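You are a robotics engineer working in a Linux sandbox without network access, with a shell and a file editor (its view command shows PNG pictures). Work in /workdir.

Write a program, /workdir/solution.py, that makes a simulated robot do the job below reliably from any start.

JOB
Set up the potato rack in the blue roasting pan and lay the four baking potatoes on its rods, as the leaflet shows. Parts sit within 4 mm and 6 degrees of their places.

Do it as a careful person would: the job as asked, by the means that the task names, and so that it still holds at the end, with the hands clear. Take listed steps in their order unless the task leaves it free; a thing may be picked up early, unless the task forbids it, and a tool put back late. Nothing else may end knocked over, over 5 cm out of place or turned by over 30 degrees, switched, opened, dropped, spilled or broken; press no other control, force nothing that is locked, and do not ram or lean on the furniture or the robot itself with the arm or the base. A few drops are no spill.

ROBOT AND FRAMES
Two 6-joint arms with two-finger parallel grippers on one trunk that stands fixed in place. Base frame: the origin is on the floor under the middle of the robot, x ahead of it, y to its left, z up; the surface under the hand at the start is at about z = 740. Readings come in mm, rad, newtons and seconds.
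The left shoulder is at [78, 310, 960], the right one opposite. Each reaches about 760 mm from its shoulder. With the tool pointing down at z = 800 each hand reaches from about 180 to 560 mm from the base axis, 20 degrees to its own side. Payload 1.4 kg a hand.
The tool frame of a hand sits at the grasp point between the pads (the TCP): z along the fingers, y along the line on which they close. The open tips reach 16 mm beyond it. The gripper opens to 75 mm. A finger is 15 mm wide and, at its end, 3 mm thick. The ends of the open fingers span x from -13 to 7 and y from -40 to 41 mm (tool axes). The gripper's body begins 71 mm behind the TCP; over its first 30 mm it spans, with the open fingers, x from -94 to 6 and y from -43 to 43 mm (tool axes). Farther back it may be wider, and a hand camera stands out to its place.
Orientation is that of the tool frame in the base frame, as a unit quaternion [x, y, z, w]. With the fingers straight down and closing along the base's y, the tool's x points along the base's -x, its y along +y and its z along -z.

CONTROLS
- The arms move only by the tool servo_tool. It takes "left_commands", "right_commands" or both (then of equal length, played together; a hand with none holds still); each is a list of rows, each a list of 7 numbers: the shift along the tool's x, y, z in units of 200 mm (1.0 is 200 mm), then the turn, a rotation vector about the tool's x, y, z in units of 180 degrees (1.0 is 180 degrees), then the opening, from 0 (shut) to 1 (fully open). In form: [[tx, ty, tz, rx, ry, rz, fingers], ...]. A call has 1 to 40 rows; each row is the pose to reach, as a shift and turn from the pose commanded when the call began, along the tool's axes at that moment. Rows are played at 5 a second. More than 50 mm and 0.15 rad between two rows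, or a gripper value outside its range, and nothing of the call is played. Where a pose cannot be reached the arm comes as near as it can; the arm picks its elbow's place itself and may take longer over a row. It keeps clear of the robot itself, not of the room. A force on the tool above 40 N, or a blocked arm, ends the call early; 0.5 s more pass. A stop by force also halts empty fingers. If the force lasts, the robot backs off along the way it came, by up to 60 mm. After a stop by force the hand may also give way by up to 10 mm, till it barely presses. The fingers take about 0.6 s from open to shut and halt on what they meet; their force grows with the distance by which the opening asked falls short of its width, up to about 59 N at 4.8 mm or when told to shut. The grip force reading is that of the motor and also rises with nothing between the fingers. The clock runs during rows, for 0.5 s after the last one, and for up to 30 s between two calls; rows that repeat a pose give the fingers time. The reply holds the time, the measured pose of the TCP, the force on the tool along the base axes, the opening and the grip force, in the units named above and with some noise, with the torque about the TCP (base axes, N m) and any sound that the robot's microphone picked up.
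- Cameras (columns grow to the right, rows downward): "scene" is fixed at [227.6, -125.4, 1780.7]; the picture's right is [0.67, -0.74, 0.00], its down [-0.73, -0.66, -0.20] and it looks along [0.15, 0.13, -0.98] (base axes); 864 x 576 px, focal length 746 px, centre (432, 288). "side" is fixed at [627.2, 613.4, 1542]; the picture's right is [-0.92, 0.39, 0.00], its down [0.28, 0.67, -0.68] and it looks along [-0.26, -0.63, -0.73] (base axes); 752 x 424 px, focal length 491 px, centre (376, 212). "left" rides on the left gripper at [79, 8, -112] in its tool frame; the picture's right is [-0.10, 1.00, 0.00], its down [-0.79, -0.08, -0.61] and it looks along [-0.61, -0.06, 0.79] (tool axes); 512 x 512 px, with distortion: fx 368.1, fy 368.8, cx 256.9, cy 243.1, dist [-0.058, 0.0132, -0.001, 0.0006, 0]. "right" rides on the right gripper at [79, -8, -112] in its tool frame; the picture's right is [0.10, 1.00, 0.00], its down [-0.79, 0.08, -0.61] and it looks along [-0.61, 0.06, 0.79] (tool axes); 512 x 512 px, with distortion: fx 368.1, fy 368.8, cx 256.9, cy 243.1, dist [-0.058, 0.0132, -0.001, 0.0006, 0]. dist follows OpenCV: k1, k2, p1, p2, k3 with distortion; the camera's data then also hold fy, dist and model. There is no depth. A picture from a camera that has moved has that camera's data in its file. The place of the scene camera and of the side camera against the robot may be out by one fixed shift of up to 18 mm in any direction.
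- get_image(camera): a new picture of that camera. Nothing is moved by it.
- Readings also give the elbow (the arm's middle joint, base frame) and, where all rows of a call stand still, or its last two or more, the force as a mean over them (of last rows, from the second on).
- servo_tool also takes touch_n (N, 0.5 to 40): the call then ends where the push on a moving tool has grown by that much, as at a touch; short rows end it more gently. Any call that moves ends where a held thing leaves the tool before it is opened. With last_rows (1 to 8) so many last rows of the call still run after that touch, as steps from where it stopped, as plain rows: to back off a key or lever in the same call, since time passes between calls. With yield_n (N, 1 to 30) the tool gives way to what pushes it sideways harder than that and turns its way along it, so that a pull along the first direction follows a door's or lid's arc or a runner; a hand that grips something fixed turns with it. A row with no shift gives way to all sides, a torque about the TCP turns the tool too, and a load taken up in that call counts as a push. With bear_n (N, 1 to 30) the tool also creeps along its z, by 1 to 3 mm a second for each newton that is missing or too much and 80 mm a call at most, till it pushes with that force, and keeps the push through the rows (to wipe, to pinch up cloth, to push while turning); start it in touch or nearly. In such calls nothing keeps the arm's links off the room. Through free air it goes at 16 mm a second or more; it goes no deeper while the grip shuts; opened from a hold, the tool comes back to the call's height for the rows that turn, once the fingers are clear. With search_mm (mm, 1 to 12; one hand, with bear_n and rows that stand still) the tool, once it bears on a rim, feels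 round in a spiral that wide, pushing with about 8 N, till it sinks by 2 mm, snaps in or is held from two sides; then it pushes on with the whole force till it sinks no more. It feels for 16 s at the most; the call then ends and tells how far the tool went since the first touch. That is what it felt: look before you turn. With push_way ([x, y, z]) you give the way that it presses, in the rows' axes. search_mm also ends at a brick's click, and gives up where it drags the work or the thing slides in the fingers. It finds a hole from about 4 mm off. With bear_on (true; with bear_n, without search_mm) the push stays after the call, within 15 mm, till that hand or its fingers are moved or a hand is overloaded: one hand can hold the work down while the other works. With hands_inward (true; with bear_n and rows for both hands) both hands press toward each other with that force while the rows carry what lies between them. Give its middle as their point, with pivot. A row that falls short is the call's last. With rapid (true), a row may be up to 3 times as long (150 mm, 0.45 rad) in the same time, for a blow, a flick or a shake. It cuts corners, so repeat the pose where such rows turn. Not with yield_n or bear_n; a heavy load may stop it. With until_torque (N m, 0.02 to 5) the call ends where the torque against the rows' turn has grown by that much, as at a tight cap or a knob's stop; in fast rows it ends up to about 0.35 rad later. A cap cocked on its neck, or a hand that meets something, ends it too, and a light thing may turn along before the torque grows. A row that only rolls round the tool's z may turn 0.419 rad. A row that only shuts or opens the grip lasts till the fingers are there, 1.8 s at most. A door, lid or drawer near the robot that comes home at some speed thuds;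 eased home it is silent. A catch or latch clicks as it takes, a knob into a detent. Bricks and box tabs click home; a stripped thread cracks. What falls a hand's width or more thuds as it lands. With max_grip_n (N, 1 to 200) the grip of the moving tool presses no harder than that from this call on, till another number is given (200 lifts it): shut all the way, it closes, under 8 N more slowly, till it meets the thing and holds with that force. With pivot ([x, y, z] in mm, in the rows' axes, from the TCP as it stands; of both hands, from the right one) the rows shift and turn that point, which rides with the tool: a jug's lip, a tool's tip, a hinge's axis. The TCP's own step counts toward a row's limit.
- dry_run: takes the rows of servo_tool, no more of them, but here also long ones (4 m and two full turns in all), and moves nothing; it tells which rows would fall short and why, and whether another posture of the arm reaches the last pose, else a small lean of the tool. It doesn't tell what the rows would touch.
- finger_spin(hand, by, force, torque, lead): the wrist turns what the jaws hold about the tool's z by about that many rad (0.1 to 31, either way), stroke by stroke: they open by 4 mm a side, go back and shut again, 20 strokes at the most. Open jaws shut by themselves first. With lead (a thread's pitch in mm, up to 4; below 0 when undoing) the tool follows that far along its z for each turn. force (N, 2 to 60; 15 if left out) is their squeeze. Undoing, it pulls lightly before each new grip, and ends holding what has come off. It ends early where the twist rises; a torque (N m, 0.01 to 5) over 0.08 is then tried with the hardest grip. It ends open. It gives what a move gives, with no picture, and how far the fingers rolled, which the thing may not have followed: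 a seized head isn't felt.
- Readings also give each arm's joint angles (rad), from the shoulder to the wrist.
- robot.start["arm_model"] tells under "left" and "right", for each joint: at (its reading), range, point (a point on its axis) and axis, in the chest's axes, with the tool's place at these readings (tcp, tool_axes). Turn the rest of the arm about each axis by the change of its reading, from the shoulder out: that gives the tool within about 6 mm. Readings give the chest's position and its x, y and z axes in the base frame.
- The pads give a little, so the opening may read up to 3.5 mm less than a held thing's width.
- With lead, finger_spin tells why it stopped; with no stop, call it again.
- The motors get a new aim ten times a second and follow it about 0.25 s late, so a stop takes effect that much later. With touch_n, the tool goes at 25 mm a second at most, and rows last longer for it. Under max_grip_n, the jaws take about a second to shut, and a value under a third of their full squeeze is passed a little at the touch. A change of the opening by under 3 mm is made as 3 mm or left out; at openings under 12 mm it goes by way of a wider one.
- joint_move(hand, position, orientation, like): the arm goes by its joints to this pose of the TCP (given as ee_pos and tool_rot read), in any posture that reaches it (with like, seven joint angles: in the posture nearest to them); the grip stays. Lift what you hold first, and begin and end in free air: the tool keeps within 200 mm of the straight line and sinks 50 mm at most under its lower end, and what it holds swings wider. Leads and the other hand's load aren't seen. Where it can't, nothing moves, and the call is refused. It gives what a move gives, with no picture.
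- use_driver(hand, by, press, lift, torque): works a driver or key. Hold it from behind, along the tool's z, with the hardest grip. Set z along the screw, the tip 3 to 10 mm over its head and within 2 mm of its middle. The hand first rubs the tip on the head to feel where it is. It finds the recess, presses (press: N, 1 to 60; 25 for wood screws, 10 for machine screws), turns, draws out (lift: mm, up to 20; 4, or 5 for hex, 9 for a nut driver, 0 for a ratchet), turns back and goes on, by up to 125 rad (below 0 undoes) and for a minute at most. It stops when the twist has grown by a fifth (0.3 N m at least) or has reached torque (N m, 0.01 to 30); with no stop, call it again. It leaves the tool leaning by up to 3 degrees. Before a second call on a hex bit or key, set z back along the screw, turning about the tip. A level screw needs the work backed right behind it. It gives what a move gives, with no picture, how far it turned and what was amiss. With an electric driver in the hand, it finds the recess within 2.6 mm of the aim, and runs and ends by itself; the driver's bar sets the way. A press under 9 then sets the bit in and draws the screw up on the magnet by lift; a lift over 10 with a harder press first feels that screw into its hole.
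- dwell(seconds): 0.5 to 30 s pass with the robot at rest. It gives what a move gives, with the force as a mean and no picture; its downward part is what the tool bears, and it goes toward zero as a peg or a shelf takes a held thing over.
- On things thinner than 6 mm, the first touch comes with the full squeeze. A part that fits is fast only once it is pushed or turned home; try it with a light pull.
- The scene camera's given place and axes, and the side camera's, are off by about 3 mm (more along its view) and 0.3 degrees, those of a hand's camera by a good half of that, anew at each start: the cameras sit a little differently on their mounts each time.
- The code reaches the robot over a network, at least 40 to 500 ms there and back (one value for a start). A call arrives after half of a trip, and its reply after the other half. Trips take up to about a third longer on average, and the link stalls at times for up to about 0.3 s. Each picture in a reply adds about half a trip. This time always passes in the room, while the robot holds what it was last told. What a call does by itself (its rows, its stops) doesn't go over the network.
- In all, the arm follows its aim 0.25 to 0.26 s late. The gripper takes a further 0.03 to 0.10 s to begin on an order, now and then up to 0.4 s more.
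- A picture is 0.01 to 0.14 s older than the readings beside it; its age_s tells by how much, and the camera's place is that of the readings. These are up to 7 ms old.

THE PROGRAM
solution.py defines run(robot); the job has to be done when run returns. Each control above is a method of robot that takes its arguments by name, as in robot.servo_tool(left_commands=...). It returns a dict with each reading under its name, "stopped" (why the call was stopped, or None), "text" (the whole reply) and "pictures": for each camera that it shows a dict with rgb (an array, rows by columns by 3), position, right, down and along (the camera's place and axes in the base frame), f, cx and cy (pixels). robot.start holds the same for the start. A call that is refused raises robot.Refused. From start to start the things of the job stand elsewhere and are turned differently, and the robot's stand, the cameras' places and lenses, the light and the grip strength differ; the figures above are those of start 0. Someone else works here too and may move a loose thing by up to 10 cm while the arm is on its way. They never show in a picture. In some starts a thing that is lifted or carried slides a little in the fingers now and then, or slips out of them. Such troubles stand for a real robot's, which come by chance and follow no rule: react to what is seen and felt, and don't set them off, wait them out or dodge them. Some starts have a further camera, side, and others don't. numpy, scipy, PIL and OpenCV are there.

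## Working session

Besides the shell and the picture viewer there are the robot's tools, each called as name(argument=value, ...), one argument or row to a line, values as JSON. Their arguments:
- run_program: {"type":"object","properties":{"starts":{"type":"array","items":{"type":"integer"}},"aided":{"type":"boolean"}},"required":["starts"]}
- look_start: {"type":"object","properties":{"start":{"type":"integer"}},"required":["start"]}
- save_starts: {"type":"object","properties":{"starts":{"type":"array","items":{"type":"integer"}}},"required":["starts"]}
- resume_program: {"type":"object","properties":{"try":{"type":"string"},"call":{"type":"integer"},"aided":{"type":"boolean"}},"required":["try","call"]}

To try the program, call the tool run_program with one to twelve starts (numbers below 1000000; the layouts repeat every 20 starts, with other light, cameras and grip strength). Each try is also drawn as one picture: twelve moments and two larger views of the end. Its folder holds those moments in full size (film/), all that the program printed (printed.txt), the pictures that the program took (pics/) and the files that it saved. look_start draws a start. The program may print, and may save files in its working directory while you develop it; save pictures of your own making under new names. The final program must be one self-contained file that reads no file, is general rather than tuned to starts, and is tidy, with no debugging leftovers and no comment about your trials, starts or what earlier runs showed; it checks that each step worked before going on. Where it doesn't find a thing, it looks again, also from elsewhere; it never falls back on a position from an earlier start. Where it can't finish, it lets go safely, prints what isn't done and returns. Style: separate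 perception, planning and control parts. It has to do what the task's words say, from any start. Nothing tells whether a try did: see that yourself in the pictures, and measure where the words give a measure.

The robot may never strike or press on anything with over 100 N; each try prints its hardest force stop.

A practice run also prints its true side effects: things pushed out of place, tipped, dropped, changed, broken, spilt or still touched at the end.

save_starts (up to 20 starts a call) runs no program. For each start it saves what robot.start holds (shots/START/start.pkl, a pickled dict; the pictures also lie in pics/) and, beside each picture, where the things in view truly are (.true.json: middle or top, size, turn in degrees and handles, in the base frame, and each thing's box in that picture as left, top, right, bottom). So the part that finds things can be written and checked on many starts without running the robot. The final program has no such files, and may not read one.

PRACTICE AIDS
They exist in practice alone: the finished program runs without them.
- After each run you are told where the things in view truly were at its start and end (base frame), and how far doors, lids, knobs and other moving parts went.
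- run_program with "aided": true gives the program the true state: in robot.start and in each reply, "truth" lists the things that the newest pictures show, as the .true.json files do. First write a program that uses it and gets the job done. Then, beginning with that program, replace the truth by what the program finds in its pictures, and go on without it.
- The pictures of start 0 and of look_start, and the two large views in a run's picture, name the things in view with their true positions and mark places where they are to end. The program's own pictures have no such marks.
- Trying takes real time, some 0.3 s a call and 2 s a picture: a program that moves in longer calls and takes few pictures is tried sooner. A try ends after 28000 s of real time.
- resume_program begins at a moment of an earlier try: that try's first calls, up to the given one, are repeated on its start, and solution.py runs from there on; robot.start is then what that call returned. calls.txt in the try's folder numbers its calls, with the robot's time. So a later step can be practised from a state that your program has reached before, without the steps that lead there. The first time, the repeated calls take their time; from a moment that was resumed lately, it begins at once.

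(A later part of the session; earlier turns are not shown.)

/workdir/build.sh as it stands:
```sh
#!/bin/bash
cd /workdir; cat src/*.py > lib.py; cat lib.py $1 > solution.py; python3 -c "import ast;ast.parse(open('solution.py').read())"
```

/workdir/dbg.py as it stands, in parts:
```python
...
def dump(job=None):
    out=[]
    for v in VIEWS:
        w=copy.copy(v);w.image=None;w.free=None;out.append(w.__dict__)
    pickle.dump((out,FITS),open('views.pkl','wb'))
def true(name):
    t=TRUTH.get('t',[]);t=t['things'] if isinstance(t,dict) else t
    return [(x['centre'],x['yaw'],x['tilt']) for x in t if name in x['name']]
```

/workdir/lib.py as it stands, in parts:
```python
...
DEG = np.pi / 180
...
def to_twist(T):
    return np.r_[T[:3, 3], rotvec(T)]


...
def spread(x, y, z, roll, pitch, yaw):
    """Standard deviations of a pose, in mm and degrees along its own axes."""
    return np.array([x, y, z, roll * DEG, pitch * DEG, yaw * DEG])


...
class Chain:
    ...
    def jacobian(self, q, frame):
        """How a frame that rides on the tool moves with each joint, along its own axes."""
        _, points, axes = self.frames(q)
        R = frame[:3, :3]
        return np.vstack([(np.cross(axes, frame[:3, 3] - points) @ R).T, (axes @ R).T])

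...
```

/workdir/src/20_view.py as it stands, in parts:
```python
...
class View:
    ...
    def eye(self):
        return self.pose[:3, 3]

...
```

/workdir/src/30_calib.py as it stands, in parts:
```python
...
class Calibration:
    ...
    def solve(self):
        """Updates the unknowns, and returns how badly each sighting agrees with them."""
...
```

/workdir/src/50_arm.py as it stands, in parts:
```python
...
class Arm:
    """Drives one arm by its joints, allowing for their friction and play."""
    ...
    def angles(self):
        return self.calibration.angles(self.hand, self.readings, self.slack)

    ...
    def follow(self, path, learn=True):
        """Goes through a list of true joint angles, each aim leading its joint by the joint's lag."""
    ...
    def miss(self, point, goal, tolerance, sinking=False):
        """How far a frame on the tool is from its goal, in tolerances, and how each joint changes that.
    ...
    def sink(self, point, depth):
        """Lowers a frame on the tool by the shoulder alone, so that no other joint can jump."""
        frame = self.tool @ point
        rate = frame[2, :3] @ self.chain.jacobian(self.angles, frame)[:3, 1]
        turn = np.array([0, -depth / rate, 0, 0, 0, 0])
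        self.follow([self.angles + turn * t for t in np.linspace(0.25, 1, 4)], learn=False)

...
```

```bash
cd /workdir && cat src/35_scene.py src/40_plan.py src/50_arm.py
```

```text
class Landmark:
    """A thing that stands flat on the table, followed from picture to picture."""

    def __init__(self, shapes, calibration, T):
        self.shapes, self.calibration = shapes, calibration
        self.mark = calibration.new_mark(T, 12.0)

    @property
    def pose(self):
        return self.calibration.mark(self.mark)

    def touched(self, doubt=2.0):
        """Allows for the thing having been nudged."""
        self.mark = self.calibration.new_mark(self.pose, doubt)

    def sight(self, view, covers=()):
        """Fits the thing in a view near where it was, and lets the calibration learn from that."""
        view.pose = self.calibration.camera(view)
        doubt = self.calibration.doubt(view, self.mark)
        shapes = [shape.covered(covers) for shape in self.shapes]
        start = None
        if np.sqrt(doubt[0, 0] + doubt[1, 1]) > 8:
            start = self._search(view, shapes, 70, 9, doubt)
        fit = fit_shape(shapes, [view], self.pose, 2 * doubt, (10, 6, 4, 3, 2), start)
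        miss = to_twist(inv(self.pose) @ fit.pose)
        if not fit.good(35, 0.55) or miss @ np.linalg.solve(doubt, miss) > 40:
            return None
        self.calibration.add(view, self.mark, fit)
        return fit

    def find_again(self, view, covers=()):
        """Looks for the thing in a wider area, in case it has been moved."""
        view.pose = self.calibration.camera(view)
        shapes = [shape.covered(covers) for shape in self.shapes]
        doubt = np.diag(spread(60, 60, 3, 0.5, 0.5, 20) ** 2)
        start = self._search(view, shapes, 130, 45, doubt)
        fit = fit_shape(shapes, [view], self.pose, doubt, (6, 4, 3, 2), start)
        if not fit.good(60, 0.65):
            return None
        self.mark = self.calibration.new_mark(fit.pose, 8.0)
        return self.sight(view, covers)

    def _search(self, view, shapes, distance, turn, doubt):
        T, outline = self.pose, shapes[0]
        top = TopView(view, T[:2, 3] - distance - 160, T[:2, 3] + distance + 160, T[2, 3] + 16)
        _, start = top.search(outline, T[2, 3], heading(T) + np.arange(-turn, turn + 1, 3),
                              allowed=lambda places: norm(places[..., :2] - T[:2, 3], axis=-1) < distance)[0]
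        return fit_shape([outline], [view], T, 2 * doubt, (24, 16, 10), start).pose


def survey(view):
    """The rough places of all things in a picture from above; None for what isn't seen."""
    top = TopView(view, (200, -640), (800, 580), TABLE_Z + 18)
    taken, found = [], {}

    def free(places):
        clear = np.ones(places.shape[:2], bool)
        for T, half_x, half_y in taken:
            local = apply(inv(T), places)
            clear &= (np.abs(local[..., 0]) > half_x + 15) | (np.abs(local[..., 1]) > half_y + 15)
        return clear

    for name, shapes in (("pan", PAN), ("rest", REST), ("holder", HOLDER)):
        score, T = top.search(shapes[0], TABLE_Z, range(-90, 90, 3), allowed=free)[0]
        found[name] = T if score > 0.56 else None
        if found[name] is not None:
            taken.append((T, *shapes[0].vertices.max(0)[:2]))
    places = top.search(POTATO[0], TABLE_Z + POTATO_HEIGHT, range(-90, 90, 10), 4, allowed=free)
    found["potatoes"] = [T for score, T in places if score > 0.65]
    return found


# ======================================================================================
# PLANNING
# ======================================================================================

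def grasp(pitch, roll, point):
    """The tool's pose in a thing's frame: closing across it, with the camera on its -x side."""
    return pose(rot_x(roll) @ rot_y(-pitch) @ DOWN, point)


def lifted(T, height):
    return shift(0, 0, height) @ T


def aim_camera(mount, target, yaw, pitch, distance, row_angle):
    """The tool's pose that puts a target so far from the camera, and so many degrees up the picture."""
    R = rot_z(yaw) @ rot_y(-pitch) @ DOWN
    sight = apply(mount, distance * np.array([0, -np.sin(row_angle * DEG), np.cos(row_angle * DEG)]))
    return pose(R, np.asarray(target, float) - R @ sight)


def hand_balls(opening):
    """The hand as balls in the tool's frame: x, y, z and radius."""
    balls = [(85, 0, -122, 24), (45, 0, -130, 22), (-44, 0, -135, 42), (-44, 0, -185, 42)]
    for side in (1, -1):
        y = opening / 2
        balls += [(2, side * (y + 1.5), 13, 4), (-2, side * (y + 3), 0, 7), (-6, side * (y + 6), -18, 11),
                  (-12, side * (y + 10), -42, 17), (-36, side * (y + 10), -55, 15),
                  (-12, side * max(28, y + 12), -82, 20), (-74, side * max(28, y + 12), -88, 20)]
    return np.array(balls, float)


def box_balls(low, high, radius):
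    """A long thing as a row of balls along its x."""
    xs = np.linspace(low[0] + radius, high[0] - radius, int((high[0] - low[0]) / 14) + 1)
    zs = np.unique([low[2] + radius, high[2] - radius])
    return np.array([(x, 0, z, radius) for x in xs for z in zs], float)


def moved_balls(T, balls):
    return np.c_[apply(T, balls[:, :3]), balls[:, 3]]


class Room:
    """What the arms have to keep clear of: the table and a set of named boxes."""

    def __init__(self):
        self.boxes = {}

    def put(self, name, T, low, high):
        self.boxes[name] = (inv(T), (np.asarray(low) + high) / 2, (np.asarray(high) - low) / 2)

    def drop(self, name):
        self.boxes.pop(name, None)

    def clearance(self, balls, ignore=()):
        least = (balls[:, 2] - balls[:, 3]).min() - TABLE_Z
        for name, (to_box, middle, half) in self.boxes.items():
            if name not in ignore:
                beyond = np.abs(apply(to_box, balls[:, :3]) - middle) - half
                gaps = norm(np.maximum(beyond, 0), axis=1) + np.minimum(beyond.max(1), 0) - balls[:, 3]
                least = min(least, gaps.min())
        return least


class Planner:
    """Postures and paths for one arm, in its true joint angles."""

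    SEED = np.array([0.0, 0.8, 1.2, 0.6, 1.57, 0.0])

    def __init__(self, hand, calibration, room):
        self.hand, self.calibration, self.room = hand, calibration, room
        self.chain = calibration.chains[hand]
        self.load = np.zeros((0, 4))
        self.opening = 75.0
        self.other_arm = np.zeros((0, 4))

    def angles(self, T, margin=0.07, seed=None):
        """The angles for a pose, or None unless it is well within reach."""
        if seed is None:
            seed = self.SEED + [np.arctan2(T[1, 3] - 310 * SIDE[self.hand], T[0, 3] - 78), 0, 0, 0, 0, 0]
        q = self.chain.inverse(T, seed)
        if q is None:
            return None
        readings = q - self.calibration.offsets(self.hand)
        room = min((readings - self.chain.range[:, 0]).min(), (self.chain.range[:, 1] - readings).min())
        return q if room > margin and readings[2] > 0.38 + margin else None

    def balls(self, q):
        """The arm, the hand and what it holds, as balls in the base frame."""
        T, joints, _ = self.chain.frames(q)
        forearm = [np.r_[joints[2] + (joints[3] - joints[2]) * t, 42] for t in (0, 0.33, 0.67, 1)]
        return np.vstack([moved_balls(T, np.vstack([hand_balls(self.opening), self.load])), forearm])

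    def clearance(self, q, ignore=()):
        balls = self.balls(q)
        least = self.room.clearance(balls, ignore)
        trunk = np.hypot(np.maximum(balls[:, 0] - 130, 0), np.maximum(np.abs(balls[:, 1]) - 150, 0))
        least = min(least, (trunk - balls[:, 3]).min())
        if len(self.other_arm):
            gaps = norm(balls[:, None, :3] - self.other_arm[:, :3], axis=2) - balls[:, 3:] - self.other_arm[:, 3]
            least = min(least, gaps.min() - 20)
        return least

    def first_free(self, poses, gap, ignore=()):
        """The first of some poses that is within reach and has that much room round it."""
        for T in poses:
            q = self.angles(T)
            if q is not None and self.clearance(q, ignore) >= gap:
                return T
        return None

    def between(self, a, b, step):
        """Angles on the way from a to b, about `step` mm apart at the tool."""
        A, B = self.chain.forward(a), self.chain.forward(b)
        length = max(norm(B[:3, 3] - A[:3, 3]), 300 * norm(rotvec(inv(A) @ B)), 300 * np.abs(b - a).max())
        count = max(1, int(np.ceil(length / step)))
        return [a + (b - a) * k / count for k in range(1, count + 1)]

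    def straight(self, q, T, step):
        """Angles that take the tool along a straight line; None if that leaves the arm's reach."""
        A, path = self.chain.forward(q), []
        way = to_twist(inv(A) @ T)
        count = max(1, int(np.ceil(max(norm(way[:3]), 300 * norm(way[3:])) / step)))
        for k in range(1, count + 1):
            q = self.angles(A @ from_twist(way * k / count), 0.01, q)
            if q is None:
                return None
            path.append(q)
        return path

    def route(self, q, T, gap=15.0):
        """Waypoints to a pose that keep clear of everything; None if there are none."""
        goal = self.angles(T, 0.02)
        if goal is None:
            return None
        A, ends = self.chain.forward(q), (self.clearance(q), self.clearance(goal))
        detours = [(0, 0), (25, 0), (50, 0), (40, 50), (85, 0), (80, 60), (130, 40), (110, 130)]
        leave = [self._detour(A, q, *d) for d in detours]
        enter = [self._detour(T, goal, *d) for d in detours]
        for i, j in sorted(itertools.product(range(len(detours)), repeat=2), key=lambda p: (max(p), sum(p))):
            if leave[i] is None or enter[j] is None:
                continue
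            waypoints = [q] + [leave[i]] * (i > 0) + [enter[j]] * (j > 0) + [goal]
            path = [p for a, b in zip(waypoints, waypoints[1:]) for p in self.between(a, b, 15)]
            if all(self.clearance(p) >= min(gap, ends[0] - 2 + 2 * k, ends[1] - 2 + 2 * (len(path) - 1 - k))
                   for k, p in enumerate(path)):
                return waypoints[1:]
        return None

    def _detour(self, T, q, up, back):
        inward = unit([78 - T[0, 3], 310 * SIDE[self.hand] - T[1, 3], 0])
        return self.angles(shift(*(back * inward + [0, 0, up])) @ T, 0.03, q)


# ======================================================================================
# CONTROL
# ======================================================================================

class Trouble(Exception):
    """A step didn't go as planned."""


class Dropped(Trouble):
    """What the hand held has left it."""


class Arm:
    """Drives one arm by its joints, allowing for their friction and play."""

    LAG = np.array([0.25, 0.9, 0.55, 0.5, 0.4, 0.35]) * DEG
    SCATTER = np.array([0.08, 0.2, 0.25, 0.22, 0.14, 0.14]) * DEG

    def __init__(self, robot, hand, calibration, room):
        self.robot, self.hand, self.calibration = robot, hand, calibration
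        self.chain, self.plan = calibration.chains[hand], Planner(hand, calibration, room)
        self.other = None
        self.slack, self.droop, self.push = np.zeros(6), np.zeros(6), np.zeros(6)
        self.reply = robot.start
        self.readings = self._read(robot.start)
        self.aim = self.readings.copy()
        self.grip = 1.0
        self.mounts = [inv(self.chain.forward(self.readings)) @ View(hand, robot.start["pictures"][hand]).given]

    # ---- what the arm knows of itself

    @property
    def angles(self):
        return self.calibration.angles(self.hand, self.readings, self.slack)

    @property
    def tool(self):
        return self.chain.forward(self.angles)

    @property
    def opening(self):
        return self.reply[self.hand + "_gripper_width"]

    @property
    def mount(self):
        first = self.mounts[0]
        return first @ from_twist(np.median([to_twist(inv(first) @ m) for m in self.mounts], axis=0))

    def _read(self, reply):
        """The joint readings, made finer by the reading of the tool's place."""
        q = np.array(reply[self.hand + "_joint angles"])[Chain.JOINTS]
        place = self.chain.forward(q)[:3, 3]
        J = self.chain.jacobian(q, shift(*place))[:3]
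        miss = np.array(reply[self.hand + "_ee_pos"]) - place
        return q + J.T @ np.linalg.solve(J @ J.T + 250 ** 2 * np.eye(3), miss)

    def _moved_to(self, readings):
        play = np.maximum(self.calibration.play(self.hand), 0.03 * DEG)
        self.slack = np.clip(self.slack + (readings - self.readings) / play, -1, 1)
        self.readings = readings

    def look(self):
        view = View(self.hand, self.robot.get_image(camera=self.hand)["pictures"][self.hand])
        if len(self.mounts) < 25:
            self.mounts.append(inv(self.chain.forward(self.readings)) @ view.given)
        readings = self.chain.inverse(view.given @ inv(self.mount), self.readings)
        if readings is not None:
            self._moved_to(readings)
        view.ride(self.readings, self.slack, self.mount, self.opening)
        view.pose = self.calibration.camera(view)
        return view

    # ---- moves

    def _play(self, aims, **options):
        """Sends joint aims as rows, in as many calls as that takes."""
        for k in range(0, len(aims), 40):
            origin, part = inv(self.chain.forward(self.aim)), aims[k:k + 40]
            twists = [to_twist(origin @ self.chain.forward(aim)) for aim in part]
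            rows = [[*(t[:3] / 200).tolist(), *(t[3:] / np.pi).tolist(), float(self.grip)] for t in twists]
            self.reply = self.robot.servo_tool(**{self.hand + "_commands": rows}, **options)
            self.aim = part[-1]
            if self.reply["stopped"] or "as far as the arm can" in self.reply["text"]:
                self._moved_to(self._read(self.reply))
                self.aim = self.readings.copy()
                raise Trouble("the move ended early: %s" % (self.reply["stopped"] or self.reply["text"]))

    def follow(self, path, learn=True):
        """Goes through a list of true joint angles, each aim leading its joint by the joint's lag."""
        offsets, play = self.calibration.offsets(self.hand), self.calibration.play(self.hand)
        at, way, turned_at, aims = self.angles, np.zeros(6), self.readings, []
        for q in path:
            moves = np.abs(q - at) > 0.04 * DEG
            turned_at = np.where(moves & (np.sign(q - at) * way < 0), at - offsets + play * way, turned_at)
            way, at = np.where(moves, np.sign(q - at), way), np.where(moves, q, at)
            wanted = np.where(way != 0, at - offsets + play * way, self.readings)
            aims.append(wanted + self.droop + self.LAG * way + self.push * (self.push * way > 0))
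        self._play(self._within_limits(aims) + [aims[-1]])
        self._moved_to(turned_at)
        self._moved_to(self._read(self.reply))
        if learn:
            went = (self.readings - turned_at) * way > 0.08 * DEG
            self.droop += 0.6 * went * (self.aim - self.readings - self.droop - self.LAG * way)
            self.push = (~went) * way * (np.abs(self.push) * (self.push * way > 0) + 0.12 * DEG)

    def _within_limits(self, aims):
        """The same aims, with more in between wherever two lie too far apart for one row."""
        rows = [self.aim]
        for aim in aims:
            way = to_twist(inv(self.chain.forward(rows[-1])) @ self.chain.forward(aim))
            count = int(max(norm(way[:3]) / 45, norm(way[3:]) / 0.135)) + 1
            rows += [rows[-1] + (aim - rows[-1]) * k / count for k in range(1, count + 1)]
        return rows[1:]

    def travel(self, T, step=36.0):
        """Goes to a pose by a way that is clear of everything."""
        self.plan.other_arm = self.other.plan.balls(self.other.angles)
        waypoints = self.plan.route(self.angles, T)
        if waypoints is None:
            raise Trouble("no free way for the %s arm" % self.hand)
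        path = [q for a, b in zip([self.angles] + waypoints, waypoints) for q in self.plan.between(a, b, step)]
        before = path[-2] if len(path) > 1 else self.angles
        self.follow(path[:-1] + [before + (path[-1] - before) * t for t in (0.6, 0.9, 1.0)])

    def line(self, T, step=12.0, learn=True):
        path = self.plan.straight(self.angles, T, step)
        if path is None:
            raise Trouble("the %s arm can't reach there" % self.hand)
        self.follow(path, learn)

    def miss(self, point, goal, tolerance, sinking=False):
        """How far a frame on the tool is from its goal, in tolerances, and how each joint changes that.

        With `sinking`, the frame is judged where the shoulder's turn will bring it to the goal's height.
        """
        frame = self.tool @ point
        error, J = to_twist(inv(frame) @ goal), self.chain.jacobian(self.angles, frame)
        if sinking:
            up = goal[:3, 2] @ frame[:3, :3]
            arc = np.outer(J[:, 1], np.r_[up, 0, 0, 0]) / (up @ J[:3, 1])
            error, J = error - arc @ error, J - arc @ J
        return error / tolerance, J / tolerance[:, None]

    def settle(self, point, goal, tolerance, tries=6, sinking=False):
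        """Nudges the joints that do most good until a frame on the tool is near enough its goal."""
        for _ in range(tries):
            error, J = self.miss(point, goal, tolerance, sinking)
            if np.abs(error).max() < 1:
                return True
            best = (np.inf, None)
            for used in itertools.product((0, 1), repeat=6):
                A = J * used
                change = np.linalg.solve(A.T @ A + np.eye(6) / (3 * DEG) ** 2, A.T @ error)
                cost = norm(error - A @ change) ** 2 + norm(A * self.SCATTER) ** 2 + norm(change / (3 * DEG)) ** 2
                if any(used) and cost < best[0]:
                    best = (cost, change)
            self.follow([self.angles + best[1]])
        return np.abs(self.miss(point, goal, tolerance, sinking)[0]).max() < 1

    def sink(self, point, depth):
        """Lowers a frame on the tool by the shoulder alone, so that no other joint can jump."""
        frame = self.tool @ point
        rate = frame[2, :3] @ self.chain.jacobian(self.angles, frame)[:3, 1]
        turn = np.array([0, -depth / rate, 0, 0, 0, 0])
        self.follow([self.angles + turn * t for t in np.linspace(0.25, 1, 4)], learn=False)

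    def fingers(self, opening, force=None):
        """Opens or shuts the fingers where the hand is."""
        self.grip, self.plan.opening = opening / 75, opening
        self._play([self.readings + self.droop] * 2, **({"max_grip_n": force} if force else {}))
        self._moved_to(self._read(self.reply))
```

```bash
cd /workdir && cat src/60_job.py dbg.py e1.py sim.py dev.py mont.py
```

```text
# ======================================================================================
# THE JOB
# ======================================================================================

PAN_FLOOR = 3.0
TOOL = np.eye(4)


class Job:
    def __init__(self, robot):
        self.robot = robot
        self.calibration = Calibration({hand: Chain(robot.start, hand) for hand in HANDS})
        self.room = Room()
        self.arms = {hand: Arm(robot, hand, self.calibration, self.room) for hand in HANDS}
        self.arms["left"].other, self.arms["right"].other = self.arms["right"], self.arms["left"]
        self.rack = []

    def overview(self):
        return View("scene", self.robot.get_image(camera="scene")["pictures"]["scene"])

    def park(self, arm):
        arm.travel(pose(DOWN, (280, 440 * SIDE[arm.hand], 960)))

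    def find_things(self):
        self.room.put("unknown", shift(0, 0, TABLE_Z), (300, -700, 0), (800, 500, 100))
        for arm in self.arms.values():
            arm.fingers(0)
            self.park(arm)
        self.room.drop("unknown")
        found = survey(self.overview())
        self.pan = Landmark(PAN, self.calibration, found["pan"])
        self.holder = Landmark(HOLDER, self.calibration, found["holder"])
        self.rest, self.potatoes = found["rest"], found["potatoes"]
        self.room.put("leaflet", shift(self.pan.pose[0, 3] + 100, self.pan.pose[1, 3], TABLE_Z) @ pose(rot_y(30)),
                      (0, -240, 0), (100, 240, 320))
        self.room.put("others", shift(0, self.rest[1, 3] - 130, TABLE_Z), (330, -400, 0), (800, 0, 120))
        self.update_room()

    def update_room(self):
        self.room.put("pan", self.pan.pose, (-85, -135, 0), (85, 135, 28))
        self.room.put("holder", self.holder.pose, (-38, -88, 0), (38, 88, 58))
        self.room.put("rest", self.rest, (-122, -66, 0), (122, 66, 30))
        for k, (low, high) in enumerate(self.rack):
            self.room.put("rack %d" % k, self.pan.pose, low, high)
        for k, T in enumerate(self.potatoes):
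            self.room.put("potato %d" % k, T, (-44, -27, -20), (44, 27, 21))

    def look_at(self, arm, target, yaw, pitch, distance, row_angle, gap=25.0):
        """Takes a picture of a point from as near to the given way as the arm can."""
        arm.plan.other_arm = arm.other.plan.balls(arm.other.angles)
        changes = sorted(itertools.product((0, 12, -12, 25, -25, 45, -45), (0, 8, -8, 16, -16, 26), (0, -25, 30, 60)),
                         key=lambda c: abs(c[0]) / 15 + abs(c[1]) / 8 + abs(c[2]) / 25)
        T = arm.plan.first_free((aim_camera(arm.mount, target, yaw + a, pitch + b, distance + c, row_angle)
                                 for a, b, c in changes), gap)
        if T is None:
            raise Trouble("the %s arm has no place to look from" % arm.hand)
        arm.travel(T)
        return arm.look()

    def calibrate(self, arm):
        inward = -SIDE[arm.hand]
        for yaw, pitch, distance, share, gap in ((20, 0, 330, 0.2, 70), (55, 5, 310, 0.4, 50),
                                                 (90, 15, 280, 0.6, 40), (25, 25, 240, 0.1, 35)):
            target = (1 - share) * self.pan.pose[:3, 3] + share * self.holder.pose[:3, 3] + [0, 0, 20]
            view = self.look_at(arm, target, inward * yaw, pitch, distance, 12, gap)
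            self.pan.sight(view)
            self.holder.sight(view)
            self.update_room()


# ---------------- dev only
import pickle,time
np.set_printoptions(precision=2,suppress=True,linewidth=200)
def tw(T):
    t=to_twist(T);return np.r_[t[:3],t[3:]/DEG]
VIEWS=[];FITS=[];TRUTH={}
_look=Arm.look
def look_(s):
    v=_look(s);v.index=len(VIEWS);v.opening=s.opening;VIEWS.append(v);return v
Arm.look=look_
_fit=fit_shape
def fit_shape(shapes,views,guess,doubt,reaches=(6,4,3,2),start=None):
    f=_fit(shapes,views,guess,doubt,reaches,start)
    if reaches[-1]<4:
        for v in views:
            U=[];M=[]
            for sh in shapes:
                p,uv,n=sh.outline(v,f.pose)
                if len(p): o,ok=sh.match(v,uv,n,3);U.append(uv);M.append((uv+n*o[:,None])[ok])
            if U: FITS.append((getattr(v,'index',-1),np.vstack(U),np.vstack(M)))
        print('   fit',[getattr(v,'index',-1) for v in views],type(shapes[0]).__name__,f.count,round(f.share,2),tw(inv(guess)@f.pose))
    return f
class Spy:
    def __init__(s,r): s.r=r;s.start=r.start;s.Refused=r.Refused;s.n=0
    def __getattr__(s,k):
        def f(**kw):
            r=getattr(s.r,k)(**kw);s.n+=1
            if r.get('truth'): TRUTH['t']=r['truth']
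            if r.get('stopped') or 'sound' in r['text'].lower(): print('  !!',s.n,r.get('stopped'),[l for l in r['text'].split('\n') if 'sound' in l.lower()])
            return r
        return f
def dump(job=None):
    out=[]
    for v in VIEWS:
        w=copy.copy(v);w.image=None;w.free=None;out.append(w.__dict__)
    pickle.dump((out,FITS),open('views.pkl','wb'))
def true(name):
    t=TRUTH.get('t',[]);t=t['things'] if isinstance(t,dict) else t
    return [(x['centre'],x['yaw'],x['tilt']) for x in t if name in x['name']]
PLATE_BALLS=box_balls((-80,0,0),(80,0,52),3)
def plate(job,arm,slot):
    side=SIDE[arm.hand]
    place=lambda pan: pan@shift(0,110*side,PAN_FLOOR)
    src=lambda holder: holder@shift(slot,0,6)@pose(rot_z(-90*side))
    for pitch in (20,25,30,35,40):
        G=grasp(pitch,0,(0,0,36))
        if all(arm.plan.angles(lifted(T@G,h)) is not None for T in (place(job.pan.pose),src(job.holder.pose)) for h in (0,50)): break
    print('pitch',pitch)
    arm.fingers(30)
    arm.travel(lifted(src(job.holder.pose)@G,55))
    v=arm.look();f=job.holder.sight(v);S=src(job.calibration.camera(v)@inv(v.pose)@f.pose)
    arm.line(S@G)
    print('settle',arm.settle(inv(G),S,spread(2,1,2,1,1,0.7)),tw(inv(S)@arm.tool@inv(G)))
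    v=arm.look();f=job.holder.sight(v)
    arm.fingers(0,200);print('width',arm.opening,arm.reply[arm.hand+'_grip_force'])
    held=inv(arm.tool)@S;print('held',tw(held@G))
    v=arm.look();g=held.copy()
    arm.line(lifted(arm.tool,50));print('droop',arm.droop/DEG,tw(inv(S)@arm.tool@inv(G)))
    job.holder.touched()
    def inhand(v,held):
        tool=v.pose@inv(v.mount@job.calibration.mount_error(arm.hand))
        f=fit_shape(PLATE,[v],tool@held,spread(2,1,2,.3,1.5,.3),(8,5,3,2));return inv(tool)@f.pose
    held=inhand(arm.look(),inv(G));print('inhand',tw(G@held))
    arm.plan.load=moved_balls(held,PLATE_BALLS)
    arm.travel(lifted(place(job.pan.pose)@inv(held),60))
    entry=lambda pan: pan@shift(0,110*side,POST_TOP)
    tol=spread(1,0.35,1,1.5,1,0.2)
    for k in range(8):
        v=arm.look();held=inhand(v,held)
        tool=v.pose@inv(v.mount@job.calibration.mount_error(arm.hand))
        w=v.without(apply(tool@held,PLATE[0].vertices));f=job.pan.sight(w)
        if f is None: print('no pan');pan=job.pan.pose
        else: pan=job.calibration.camera(w)@inv(w.pose)@f.pose
        E=entry(pan);rel=tw(inv(E)@arm.tool@held);err=arm.miss(held,E,tol,True)[0]
        print(k,'rel',rel,'err',err,'held',tw(G@held),true('plate'),true('pan'))
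        if k==0:
            q=arm.plan.angles(E@inv(held));J=arm.chain.jacobian(q,E);q[1]+=10/J[2,1]
            arm.line(arm.chain.forward(q));continue
        if abs(err).max()<1.3: break
        print('  settle',arm.settle(held,E,tol,sinking=True),arm.miss(held,E,tol,True)[0],Spy_.n)
    arm.sink(held,rel[2]+10)
    print('sunk',tw(inv(E)@arm.tool@held),arm.reply[arm.hand+'_contact_force'])
    v=arm.look();held=inhand(v,held);print(true('plate'))
    if (inv(E)@arm.tool@held)[2,3]<-4:
        arm.line(lifted(place(pan)@inv(held),-2),5,False)
        print('down',tw(inv(place(pan))@arm.tool@held),arm.reply[arm.hand+'_contact_force'])
        arm.look();arm.fingers(20);arm.plan.load=np.zeros((0,4))
        arm.line(lifted(arm.tool,50));arm.look();print(true('plate'),true('pan'))
        job.pan.touched();job.rack.append(((-81,110*side-4,0),(81,110*side+4,56)));job.update_room()
    else: arm.line(lifted(arm.tool,40));arm.look();raise Trouble('blocked')
def run(robot):
    global Spy_
    robot=Spy_=Spy(robot);job=Job(robot)
    try:
        job.find_things();print(tw(job.pan.pose),tw(job.holder.pose),tw(job.rest),len(job.potatoes))
        for h,slot in (('right',24),('left',-24)):
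            arm=job.arms[h];job.calibrate(arm);print(job.calibration.solve(),job.calibration.offsets(h)/DEG,tw(job.pan.pose),tw(job.holder.pose),true('pan'))
            plate(job,arm,slot);arm.fingers(0);job.park(arm)
    except Trouble as e: print('TROUBLE',e)
    finally: dump()
# kinematic stand-in, only to catch coding errors
import pickle,numpy as np,lib
from lib import *
class Fake:
    class Refused(Exception): pass
    def __init__(s,i):
        s.start=pickle.load(open(f'shots/{i}/start.pkl','rb'));s.ch={h:Chain(s.start,h) for h in HANDS};s.r=dict(s.start)
        s.q={h:np.array(s.start[h+'_joint angles'])[Chain.JOINTS] for h in HANDS}
        s.m={h:inv(s.ch[h].forward(s.q[h]))@View(h,s.start['pictures'][h]).given for h in HANDS}
    def servo_tool(s,**kw):
        for h in HANDS:
            if h+'_commands' in kw:
                T0=s.ch[h].forward(s.q[h]);P=np.eye(4)
                for r in kw[h+'_commands']:
                    D=from_twist(np.r_[np.array(r[:3])*200,np.array(r[3:6])*np.pi]);d=to_twist(inv(P)@D);assert norm(d[:3])<50 and norm(d[3:])<.15;P=D
                    s.q[h]=s.ch[h].inverse(T0@D,s.q[h])
                q=np.zeros(7);q[Chain.JOINTS]=s.q[h];s.r.update({h+'_joint angles':q,h+'_ee_pos':(T0@D)[:3,3],h+'_gripper_width':r[6]*75})
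        return dict(s.r,stopped=None,text='')
    def get_image(s,camera):
        p=dict(s.start['pictures'][camera])
        if camera in HANDS:
            T=s.ch[camera].forward(s.q[camera])@s.m[camera];p.update(position=T[:3,3],right=T[:3,0],down=T[:3,1],along=T[:3,2])
        return dict(pictures={camera:p},stopped=None,text='')
from lib import *
import pickle
from mont import mont
np.set_printoptions(precision=2,suppress=True,linewidth=170)
def draw(view,uvs,scale=1,cols=((0,255,0),(0,0,255),(0,255,255),(255,0,255),(255,255,0))*3,crop=None):
    im=cv2.resize(view.rgb[:,:,::-1].copy(),None,fx=scale,fy=scale,interpolation=cv2.INTER_CUBIC)
    for uv,c in zip(uvs,cols):
        for p in uv:
            if np.abs(p).max()<5000:
                x,y=(int(v) for v in np.round((p+0.5)*scale-0.5));cv2.rectangle(im,(x,y),(x+(scale>1),y+(scale>1)),c,-1)
    return im if crop is None else im[crop[1]*scale:crop[3]*scale,crop[0]*scale:crop[2]*scale]
def old_views(run,start):
    st=pickle.load(open(f'shots/{start}/start.pkl','rb'));ch={h:Chain(st,h) for h in HANDS};V=[];prev={}
    for t,c,r,last,cmd in pickle.load(open(f'runs/{run}/log.pkl','rb')):
        v=View(r['pictures'][c]);v.name=c;v.tag=t
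        if c in HANDS:
            v.joints=read_joints(ch[c],last,c);v.mount=inv(ch[c].forward(v.joints))@v.given;v.opening=last[c+'_gripper_width']
        V.append(v)
    return ch,V
def old_views(run,start):
    st=pickle.load(open(f'shots/{start}/start.pkl','rb'));ch={h:Chain(st,h) for h in HANDS};V=[];prev={}
    for t,c,r,last,cmd in pickle.load(open(f'runs/{run}/log.pkl','rb')):
        v=View(c,r['pictures'][c]);v.tag=t
        if c in HANDS:
            q=read_joints(ch[c],last,c);v.opening=last[c+'_gripper_width'];pq=prev.get(c,q);prev[c]=q;v.ride(q,np.clip((q-pq)/(0.3*DEG),-1,1),inv(ch[c].forward(q))@v.given,v.opening)
        V.append(v)
    return ch,V
def tw(T):
    t=to_twist(T);return np.r_[t[:3],t[3:]/DEG]
def show(v,shapes,T,scale=2,crop=None,reach=3):
    U=[];M=[]
    for sh in shapes:
        p,uv,n=sh.outline(v,T)
        if len(p): o,ok=sh.match(v,uv,n,reach);U.append(uv);M.append((uv+n*o[:,None])[ok])
    return draw(v,[np.vstack(U),np.vstack(M)] if U else [],scale,crop=crop)
import json
def truth(i,name): return [x for x in json.load(open(f'shots/{i}/pics/000_scene.true.json'))['things'] if x['name']==name]
import cv2,numpy as np,sys
def mont(files,cols,scale=1.0,out='v/m.png',labels=None):
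    ims=[]
    for i,f in enumerate(files):
        im=cv2.imread(f) if isinstance(f,str) else f
        im=cv2.resize(im,None,fx=scale,fy=scale,interpolation=cv2.INTER_AREA if scale<1 else cv2.INTER_CUBIC)
        if labels: cv2.putText(im,str(labels[i]),(5,20),0,0.7,(0,255,255),2)
        ims.append(im)
    h=max(i.shape[0] for i in ims);w=max(i.shape[1] for i in ims)
    rows=(len(ims)+cols-1)//cols
    M=np.zeros((rows*h,cols*w,3),np.uint8)
    for i,im in enumerate(ims):
        r,c=divmod(i,cols);M[r*h:r*h+im.shape[0],c*w:c*w+im.shape[1]]=im
    cv2.imwrite(out,M)
```

View /workdir/start0/pics/000_scene.png

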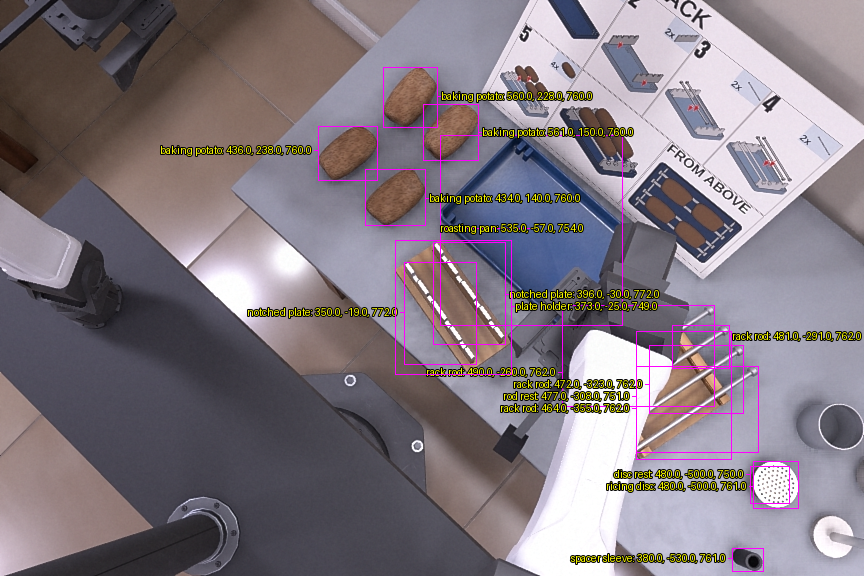

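```bash
cd /workdir && ls runs/* | head -60; python3 -c "
import json;d=json.load(open('shots/1/pics/000_scene.true.json'));print(json.dumps(d)[:3500])"
```

```text
runs/002_start16:
calls.txt
film
film.png
log.pkl
pics
printed.txt
solution.py

runs/003_start3:
calls.txt
film
film.png
log.pkl
pics
printed.txt
solution.py

runs/004_start5:
calls.txt
film
film.png
pics
printed.txt
solution.py

runs/005_start16:
calls.txt
film
film.png
log.pkl
pics
printed.txt
solution.py
{"time_s": 0.0, "things": [{"name": "roasting pan", "centre": [585.0, 0.0, 754.0], "size": [270.0, 170.0, 28.0], "yaw": -90.0, "tilt": 0, "foot_top_z": [740.0, 768.0], "box": [464, 158, 642, 334]}, {"name": "notched plate", "centre": [394.0, 27.0, 772.0], "size": [160.0, 5.0, 52.0], "yaw": -80.0, "tilt": 0, "foot_top_z": [746.0, 798.0], "box": [418, 267, 497, 335]}, {"name": "notched plate", "centre": [441.0, 35.0, 772.0], "size": [160.0, 5.0, 52.0], "yaw": -80.0, "tilt": 0, "foot_top_z": [746.0, 798.0], "box": [436, 245, 516, 313]}, {"name": "rack rod", "centre": [490.0, -190.0, 762.0], "size": [244.0, 14.0, 14.0], "yaw": 11.0, "tilt": 9, "foot_top_z": [754.0, 770.0], "box": [541, 305, 636, 428]}, {"name": "rack rod", "centre": [496.0, -223.0, 762.0], "size": [244.0, 14.0, 14.0], "yaw": 11.0, "tilt": 9, "foot_top_z": [754.0, 770.0], "box": [558, 318, 652, 441]}, {"name": "rack rod", "centre": [502.0, -255.0, 762.0], "size": [244.0, 14.0, 14.0], "yaw": 11.0, "tilt": 9, "foot_top_z": [754.0, 770.0], "box": [575, 330, 669, 455]}, {"name": "rack rod", "centre": [508.0, -287.0, 762.0], "size": [244.0, 14.0, 14.0], "yaw": 11.0, "tilt": 9, "foot_top_z": [754.0, 770.0], "box": [592, 343, 686, 468]}, {"name": "baking potato", "centre": [484.0, 190.0, 760.0], "size": [88.0, 54.0, 42.0], "yaw": -6.0, "tilt": 13, "foot_top_z":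 [732.0, 788.0], "box": [408, 177, 459, 221]}, {"name": "baking potato", "centre": [486.0, 288.0, 760.0], "size": [88.0, 54.0, 42.0], "yaw": 175.0, "tilt": 13, "foot_top_z": [732.0, 788.0], "box": [374, 138, 424, 179]}, {"name": "baking potato", "centre": [611.0, 200.0, 760.0], "size": [88.0, 54.0, 42.0], "yaw": -178.0, "tilt": 13, "foot_top_z": [732.0, 788.0], "box": [461, 129, 510, 173]}, {"name": "baking potato", "centre": [610.0, 278.0, 760.0], "size": [88.0, 54.0, 42.0], "yaw": 7.0, "tilt": 13, "foot_top_z": [732.0, 788.0], "box": [432, 96, 478, 143]}, {"name": "spacer sleeve", "centre": [430.0, -480.0, 761.0], "size": [22.0, 22.0, 42.0], "yaw": -90.0, "tilt": 0, "foot_top_z": [740.0, 782.0], "box": [680, 526, 705, 545]}, {"name": "spacer sleeve", "centre": [430.0, -550.0, 761.0], "size": [22.0, 22.0, 42.0], "yaw": -90.0, "tilt": 0, "foot_top_z": [740.0, 782.0], "box": [713, 563, 739, 576]}, {"name": "ricing disc", "centre": [530.0, -450.0, 761.0], "size": [59.0, 59.0, 2.0], "yaw": -90.0, "tilt": 0, "foot_top_z": [760.0, 762.0], "box": [704, 456, 743, 496]}, {"name": "disc rest", "centre": [530.0, -450.0, 750.0], "size": [50.0, 50.0, 20.0], "yaw": -90.0, "tilt": 0, "foot_top_z": [740.0, 760.0], "box": [702, 460, 735, 492]}, {"name": "press plunger", "centre": [530.0, -550.0, 797.0], "size": [52.0, 52.0, 115.0], "yaw": -90.0, "tilt": 0, "foot_top_z": [740.0, 855.0], "box": [748, 508, 808, 545]}]}
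```

```bash
cd /workdir && python3 - <<'E'
s=open('src/50_arm.py').read()
a=s.index('    def miss(');b=s.index('    def sink(')
s=s[:a]+'''    def miss(self, point, goal, tolerance, hover=None):
        """How far a frame on the tool is from its goal, in tolerances, and how each joint changes that.

        A frame that is to hover above the goal is judged where the shoulder's turn will sink it to.
        """
        frame = self.tool @ point
        error, J = to_twist(inv(frame) @ goal), self.chain.jacobian(self.angles, frame)
        if hover is not None:
            up = goal[:3, 2] @ frame[:3, :3]
            height, climb = -up @ error[:3], up @ J[:3]
            error, J = error + J[:, 1] * height / climb[1], J - np.outer(J[:, 1], climb) / climb[1]
            error[2], J[2] = hover - height, climb
        return error / tolerance, J / tolerance[:, None]

    def settle(self, point, goal, tolerance, hover=None, tries=6):
        """Nudges the joints that do most good until a frame on the tool is near enough its goal."""
        for _ in range(tries):
            error, J = self.miss(point, goal, tolerance, hover)
            if np.abs(error).max() < 1:
                return True
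            best = (np.inf, None)
            for used in itertools.product((0, 1), repeat=6):
                A = J * used
                change = np.linalg.solve(A.T @ A + np.eye(6) / (3 * DEG) ** 2, A.T @ error)
                cost = norm(error - A @ change) ** 2 + norm(A * self.SCATTER) ** 2 + norm(change / (3 * DEG)) ** 2
                if any(used) and cost < best[0]:
                    best = (cost, change)
            self.follow([self.angles + best[1]])
        return np.abs(self.miss(point, goal, tolerance, hover)[0]).max() < 1

'''+s[b:]
open('src/50_arm.py','w').write(s)
s=open('e1.py').read()
s=s.replace("tol=spread(1,0.35,1,1.5,1,0.2)","tol=spread(1,0.35,4,1.5,1,0.2)").replace("arm.miss(held,E,tol,True)","arm.miss(held,E,tol,10)").replace("sinking=True","hover=10")
open('e1.py','w').write(s)
s=open('dbg.py').read()
s=s.replace("""            if r.get('truth')""","""            if k=='servo_tool': MOVES.append((s.n,kw,{a:b for a,b in r.items() if a not in ('pictures','truth')}))
            if r.get('truth')""").replace("VIEWS=[];","VIEWS=[];MOVES=[];FOLLOWS=[];").replace("pickle.dump((out,FITS),open('views.pkl','wb'))","pickle.dump((out,FITS),open('views.pkl','wb'));pickle.dump((MOVES,FOLLOWS),open('moves.pkl','wb'))")
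s+='''
_follow=Arm.follow
def follow_(s,path,*a,**k):
    r0=s.readings.copy();a0=s.angles.copy();aim0=s.aim.copy();d0=s.droop.copy()
    try: _follow(s,path,*a,**k)
    finally: FOLLOWS.append(dict(hand=s.hand,n=len(path),r0=r0,a0=a0,aim0=aim0,goal=np.array(path[-1]),a1=s.angles.copy(),r1=s.readings.copy(),aim=s.aim.copy(),droop=d0))
Arm.follow=follow_
'''
open('dbg.py','w').write(s)
E
cat dbg.py e1.py > extra.py; ./build.sh extra.py
```

```text
(no output)
```

run_program(
  starts=[1],
  aided=true,
)

```text
start 1: the program ran to its end; ended at 43 s after 36 calls; force stops 0; side effects: roast plate1 is still touched; picture: runs/006_start1/film.png
truly, at the start (base frame, mm): roasting pan middle [585.0, 0.0, 754.0], turned -90.0 degrees; notched plate middle [394.0, 27.0, 772.0], turned -80.0 degrees; notched plate middle [441.0, 35.0, 772.0], turned -80.0 degrees; rack rod middle [490.0, -190.0, 762.0], turned 11.0 degrees; rack rod middle [496.0, -223.0, 762.0], turned 11.0 degrees; rack rod middle [502.0, -255.0, 762.0], turned 11.0 degrees; rack rod middle [508.0, -287.0, 762.0], turned 11.0 degrees; baking potato middle [484.0, 190.0, 760.0], turned -6.0 degrees; baking potato middle [486.0, 288.0, 760.0], turned 175.0 degrees; baking potato middle [611.0, 200.0, 760.0], turned -178.0 degrees; baking potato middle [610.0, 278.0, 760.0], turned 7.0 degrees; spacer sleeve middle [430.0, -480.0, 761.0], turned -90.0 degrees; spacer sleeve middle [430.0, -550.0, 761.0], turned -90.0 degrees; ricing disc middle [530.0, -450.0, 761.0], turned -90.0 degrees; disc rest middle [530.0, -450.0, 750.0], turned -90.0 degrees; press plunger middle [530.0, -550.0, 797.0], turned -90.0 degrees
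truly, at the end (base frame, mm): roasting pan middle [585.0, 0.0, 754.0], turned -90.0 degrees; notched plate middle [393.0, 27.0, 772.0], turned -80.0 degrees; notched plate middle [580.0, -112.0, 828.0], turned -180.0 degrees; rack rod middle [490.0, -190.0, 762.0], turned 11.0 degrees; rack rod middle [496.0, -223.0, 762.0], turned 11.0 degrees; rack rod middle [502.0, -255.0, 762.0], turned 11.0 degrees; rack rod middle [508.0, -287.0, 762.0], turned 11.0 degrees; baking potato middle [484.0, 190.0, 760.0], turned -6.0 degrees; baking potato middle [486.0, 288.0, 760.0], turned 175.0 degrees; baking potato middle [611.0, 200.0, 760.0], turned -178.0 degrees; baking potato middle [610.0, 278.0, 760.0], turned 7.0 degrees; rod rest middle [499.0, -239.0, 751.0], turned -79.0 degrees; rack leaflet middle [785.0, -20.0, 873.0], turned -90.0 degrees; plate holder middle [417.0, 31.0, 749.0], turned -80.0 degrees; ricing disc middle [530.0, -450.0, 761.0], turned -90.0 degrees; disc rest middle [530.0, -450.0, 750.0], turned -90.0 degrees
66  -2.86 740.3    0.     0.    -0.32] [413.1   29.19 740.3    0.     0.    10.08] [([585.0, 0.0, 754.0], -90.0, 0)]
pitch 20
   fit [4] Coloured 45 1.0 [-0.11  1.77  1.31  0.16 -0.11 -0.06]
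settle True [-0.18 -1.   -0.33 -0.01 -0.22 -0.29]
   fit [5] Coloured 46 1.0 [ 0.1   0.92  1.53  0.13 -0.1  -0.04]
width 4.6 54.1
held [-0.75  1.26 -1.49 -0.1   0.16 -0.23]
droop [-0.09 -0.31 -0.2  -0.12 -0.01 -0.1 ] [-1.55  1.3  42.45  0.49  0.14 -0.18]
   fit [7] Plate 184 0.81 [ 0.5   0.77  0.45  0.23  0.97 -0.  ]
inhand [ 0.5   0.77  0.45  0.23  0.97 -0.  ]
   fit [8] Plate 178 0.79 [ 0.21  0.    0.41 -0.02 -0.23 -0.07]
   fit [8] PanRim 89 1.0 [ 1.47  0.94  1.03 -0.04 -0.12 -0.04]
0 rel [ 2.5  -0.42 37.1   0.06 -0.6   0.12] err [ 7.79 12.05 -6.77  0.88 -3.11 -0.68] held [ 0.72  0.77  0.86  0.21  0.74 -0.07] [([393.0, 27.0, 772.0], -80.0, 0), ([586.0, -111.0, 831.0], -180.0, 1), ([417.0, 31.0, 749.0], -80.0, 0)] [([585.0, 0.0, 754.0], -90.0, 0)]
   fit [9] Plate 133 0.6 [ 0.98 -0.24  1.52  0.11 -1.03 -0.13]
   fit [9] PanRim 84 0.98 [ 0.31  0.54  0.72 -0.03 -0.07  0.12]
1 rel [-2.08 -0.76  4.53  0.44 -0.86 -0.19] err [ 3.6   3.82  1.37 -0.18  0.4   0.95] held [ 1.72  0.53  2.36  0.31 -0.29 -0.2 ] [([393.0, 27.0, 772.0], -80.0, 0), ([581.0, -111.0, 796.0], -180.0, 1), ([417.0, 31.0, 749.0], -80.0, 0)] [([585.0, 0.0, 754.0], -90.0, 0)]
  settle True [-0.55  0.65 -0.59 -0.2   0.87 -0.12] 28
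   fit [10] Plate 159 0.71 [ 0.11 -0.19  0.57 -0.01 -0.32 -0.08]
   fit [10] PanRim 87 1.0 [ 0.09  0.54  0.19 -0.01 -0.03  0.01]
2 rel [ 4.93  0.95 13.09  0.74 -2.46  0.03] err [-0.77  1.7  -0.77 -0.17  1.16 -0.15] held [ 1.83  0.33  2.93  0.31 -0.61 -0.28] [([393.0, 27.0, 772.0], -80.0, 0), ([587.0, -110.0, 804.0], -179.0, 2), ([417.0, 31.0, 749.0], -80.0, 0)] [([585.0, 0.0, 754.0], -90.0, 0)]
  settle True [-0.99 -0.25 -0.03 -0.22  0.91 -0.41] 31
   fit [11] Plate 159 0.71 [-0.   -0.06 -0.01 -0.05  0.02  0.  ]
   fit [11] PanRim 87 1.0 [ 0.27  0.21  0.32 -0.03 -0.05 -0.  ]
3 rel [ 3.98  1.38  9.39  0.65 -1.83  0.1 ] err [-0.94 -0.71  0.15 -0.2   0.89 -0.5 ] held [ 1.83  0.27  2.92  0.26 -0.59 -0.28] [([393.0, 27.0, 772.0], -80.0, 0), ([586.0, -109.0, 801.0], -179.0, 1), ([417.0, 31.0, 749.0], -80.0, 0)] [([585.0, 0.0, 754.0], -90.0, 0)]
sunk [ 0.64  0.11  0.62  0.33 -0.97  0.1 ] [-0.2, 0.0, 0.8]
   fit [12] Plate 149 0.67 [ 0.16  0.03 -0.15  0.09  0.03 -0.02]
[([393.0, 27.0, 772.0], -80.0, 0), ([584.0, -110.0, 792.0], -179.0, 0), ([417.0, 31.0, 749.0], -80.0, 0)]
TROUBLE blocked
```

```bash
cd /workdir && ls runs/ && cat runs/006_start1/printed.txt | cut -c1-250 | head -40; ls runs/006_start1
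```

```text
002_start16
003_start3
004_start5
005_start16
006_start1
[585.  -5. 740.   0.   0.   0.] [412.5  25.  740.    0.    0.   12. ] [ 495.  -242.5  740.     0.     0.    12. ] 4
   fit [0] PanRim 109 0.98 [ 7.05 -0.76  3.34 -1.05 -1.28 -3.61]
   fit [0] Coloured 63 0.97 [ 9.78 13.32 -0.48  0.22 -0.16 -4.8 ]
   fit [1] PanRim 94 0.99 [ 0.02 -0.31  0.86  0.05 -0.24 -0.03]
   fit [1] Coloured 83 1.0 [ 0.12  0.61 -0.24  0.09 -0.04  0.07]
   fit [2] PanRim 72 0.65 [-1.9  -0.37 -1.75 -0.19  0.25  0.14]
   fit [2] Coloured 73 0.99 [-2.15  0.62 -0.86  0.21  0.09  0.19]
   fit [3] PanRim 139 0.87 [-0.07  1.79  3.43  0.47 -0.13 -0.07]
   fit [3] Coloured 0 0.0 [ 0. -0.  0.  0.  0.  0.]
[1.34 1.08 0.65 0.88 1.17 2.15 2.05] [-1.03 -0.11  0.34  1.07 -2.44 -3.77] [580.66  -2.86 740.3    0.     0.    -0.32] [413.1   29.19 740.3    0.     0.    10.08] [([585.0, 0.0, 754.0], -90.0, 0)]
pitch 20
   fit [4] Coloured 45 1.0 [-0.11  1.77  1.31  0.16 -0.11 -0.06]
settle True [-0.18 -1.   -0.33 -0.01 -0.22 -0.29]
   fit [5] Coloured 46 1.0 [ 0.1   0.92  1.53  0.13 -0.1  -0.04]
width 4.6 54.1
held [-0.75  1.26 -1.49 -0.1   0.16 -0.23]
droop [-0.09 -0.31 -0.2  -0.12 -0.01 -0.1 ] [-1.55  1.3  42.45  0.49  0.14 -0.18]
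   fit [7] Plate 184 0.81 [ 0.5   0.77  0.45  0.23  0.97 -0.  ]
inhand [ 0.5   0.77  0.45  0.23  0.97 -0.  ]
   fit [8] Plate 178 0.79 [ 0.21  0.    0.41 -0.02 -0.23 -0.07]
   fit [8] PanRim 89 1.0 [ 1.47  0.94  1.03 -0.04 -0.12 -0.04]
0 rel [ 2.5  -0.42 37.1   0.06 -0.6   0.12] err [ 7.79 12.05 -6.77  0.88 -3.11 -0.68] held [ 0.72  0.77  0.86  0.21  0.74 -0.07] [([393.0, 27.0, 772.0], -80.0, 0), ([586.0, -111.0, 831.0], -180.0, 1), ([417.0, 31.0, 749.0], -80.0, 0)] [([585.0, 0.0, 
   fit [9] Plate 133 0.6 [ 0.98 -0.24  1.52  0.11 -1.03 -0.13]
   fit [9] PanRim 84 0.98 [ 0.31  0.54  0.72 -0.03 -0.07  0.12]
1 rel [-2.08 -0.76  4.53  0.44 -0.86 -0.19] err [ 3.6   3.82  1.37 -0.18  0.4   0.95] held [ 1.72  0.53  2.36  0.31 -0.29 -0.2 ] [([393.0, 27.0, 772.0], -80.0, 0), ([581.0, -111.0, 796.0], -180.0, 1), ([417.0, 31.0, 749.0], -80.0, 0)] [([585.0, 0.0, 
  settle True [-0.55  0.65 -0.59 -0.2   0.87 -0.12] 28
   fit [10] Plate 159 0.71 [ 0.11 -0.19  0.57 -0.01 -0.32 -0.08]
   fit [10] PanRim 87 1.0 [ 0.09  0.54  0.19 -0.01 -0.03  0.01]
2 rel [ 4.93  0.95 13.09  0.74 -2.46  0.03] err [-0.77  1.7  -0.77 -0.17  1.16 -0.15] held [ 1.83  0.33  2.93  0.31 -0.61 -0.28] [([393.0, 27.0, 772.0], -80.0, 0), ([587.0, -110.0, 804.0], -179.0, 2), ([417.0, 31.0, 749.0], -80.0, 0)] [([585.0, 0.0, 
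  settle True [-0.99 -0.25 -0.03 -0.22  0.91 -0.41] 31
   fit [11] Plate 159 0.71 [-0.   -0.06 -0.01 -0.05  0.02  0.  ]
   fit [11] PanRim 87 1.0 [ 0.27  0.21  0.32 -0.03 -0.05 -0.  ]
3 rel [ 3.98  1.38  9.39  0.65 -1.83  0.1 ] err [-0.94 -0.71  0.15 -0.2   0.89 -0.5 ] held [ 1.83  0.27  2.92  0.26 -0.59 -0.28] [([393.0, 27.0, 772.0], -80.0, 0), ([586.0, -109.0, 801.0], -179.0, 1), ([417.0, 31.0, 749.0], -80.0, 0)] [([585.0, 0.0, 
sunk [ 0.64  0.11  0.62  0.33 -0.97  0.1 ] [-0.2, 0.0, 0.8]
   fit [12] Plate 149 0.67 [ 0.16  0.03 -0.15  0.09  0.03 -0.02]
[([393.0, 27.0, 772.0], -80.0, 0), ([584.0, -110.0, 792.0], -179.0, 0), ([417.0, 31.0, 749.0], -80.0, 0)]
TROUBLE blocked
calls.txt
film
film.png
moves.pkl
pics
printed.txt
solution.py
views.pkl
```

View /workdir/runs/006_start1/film.png

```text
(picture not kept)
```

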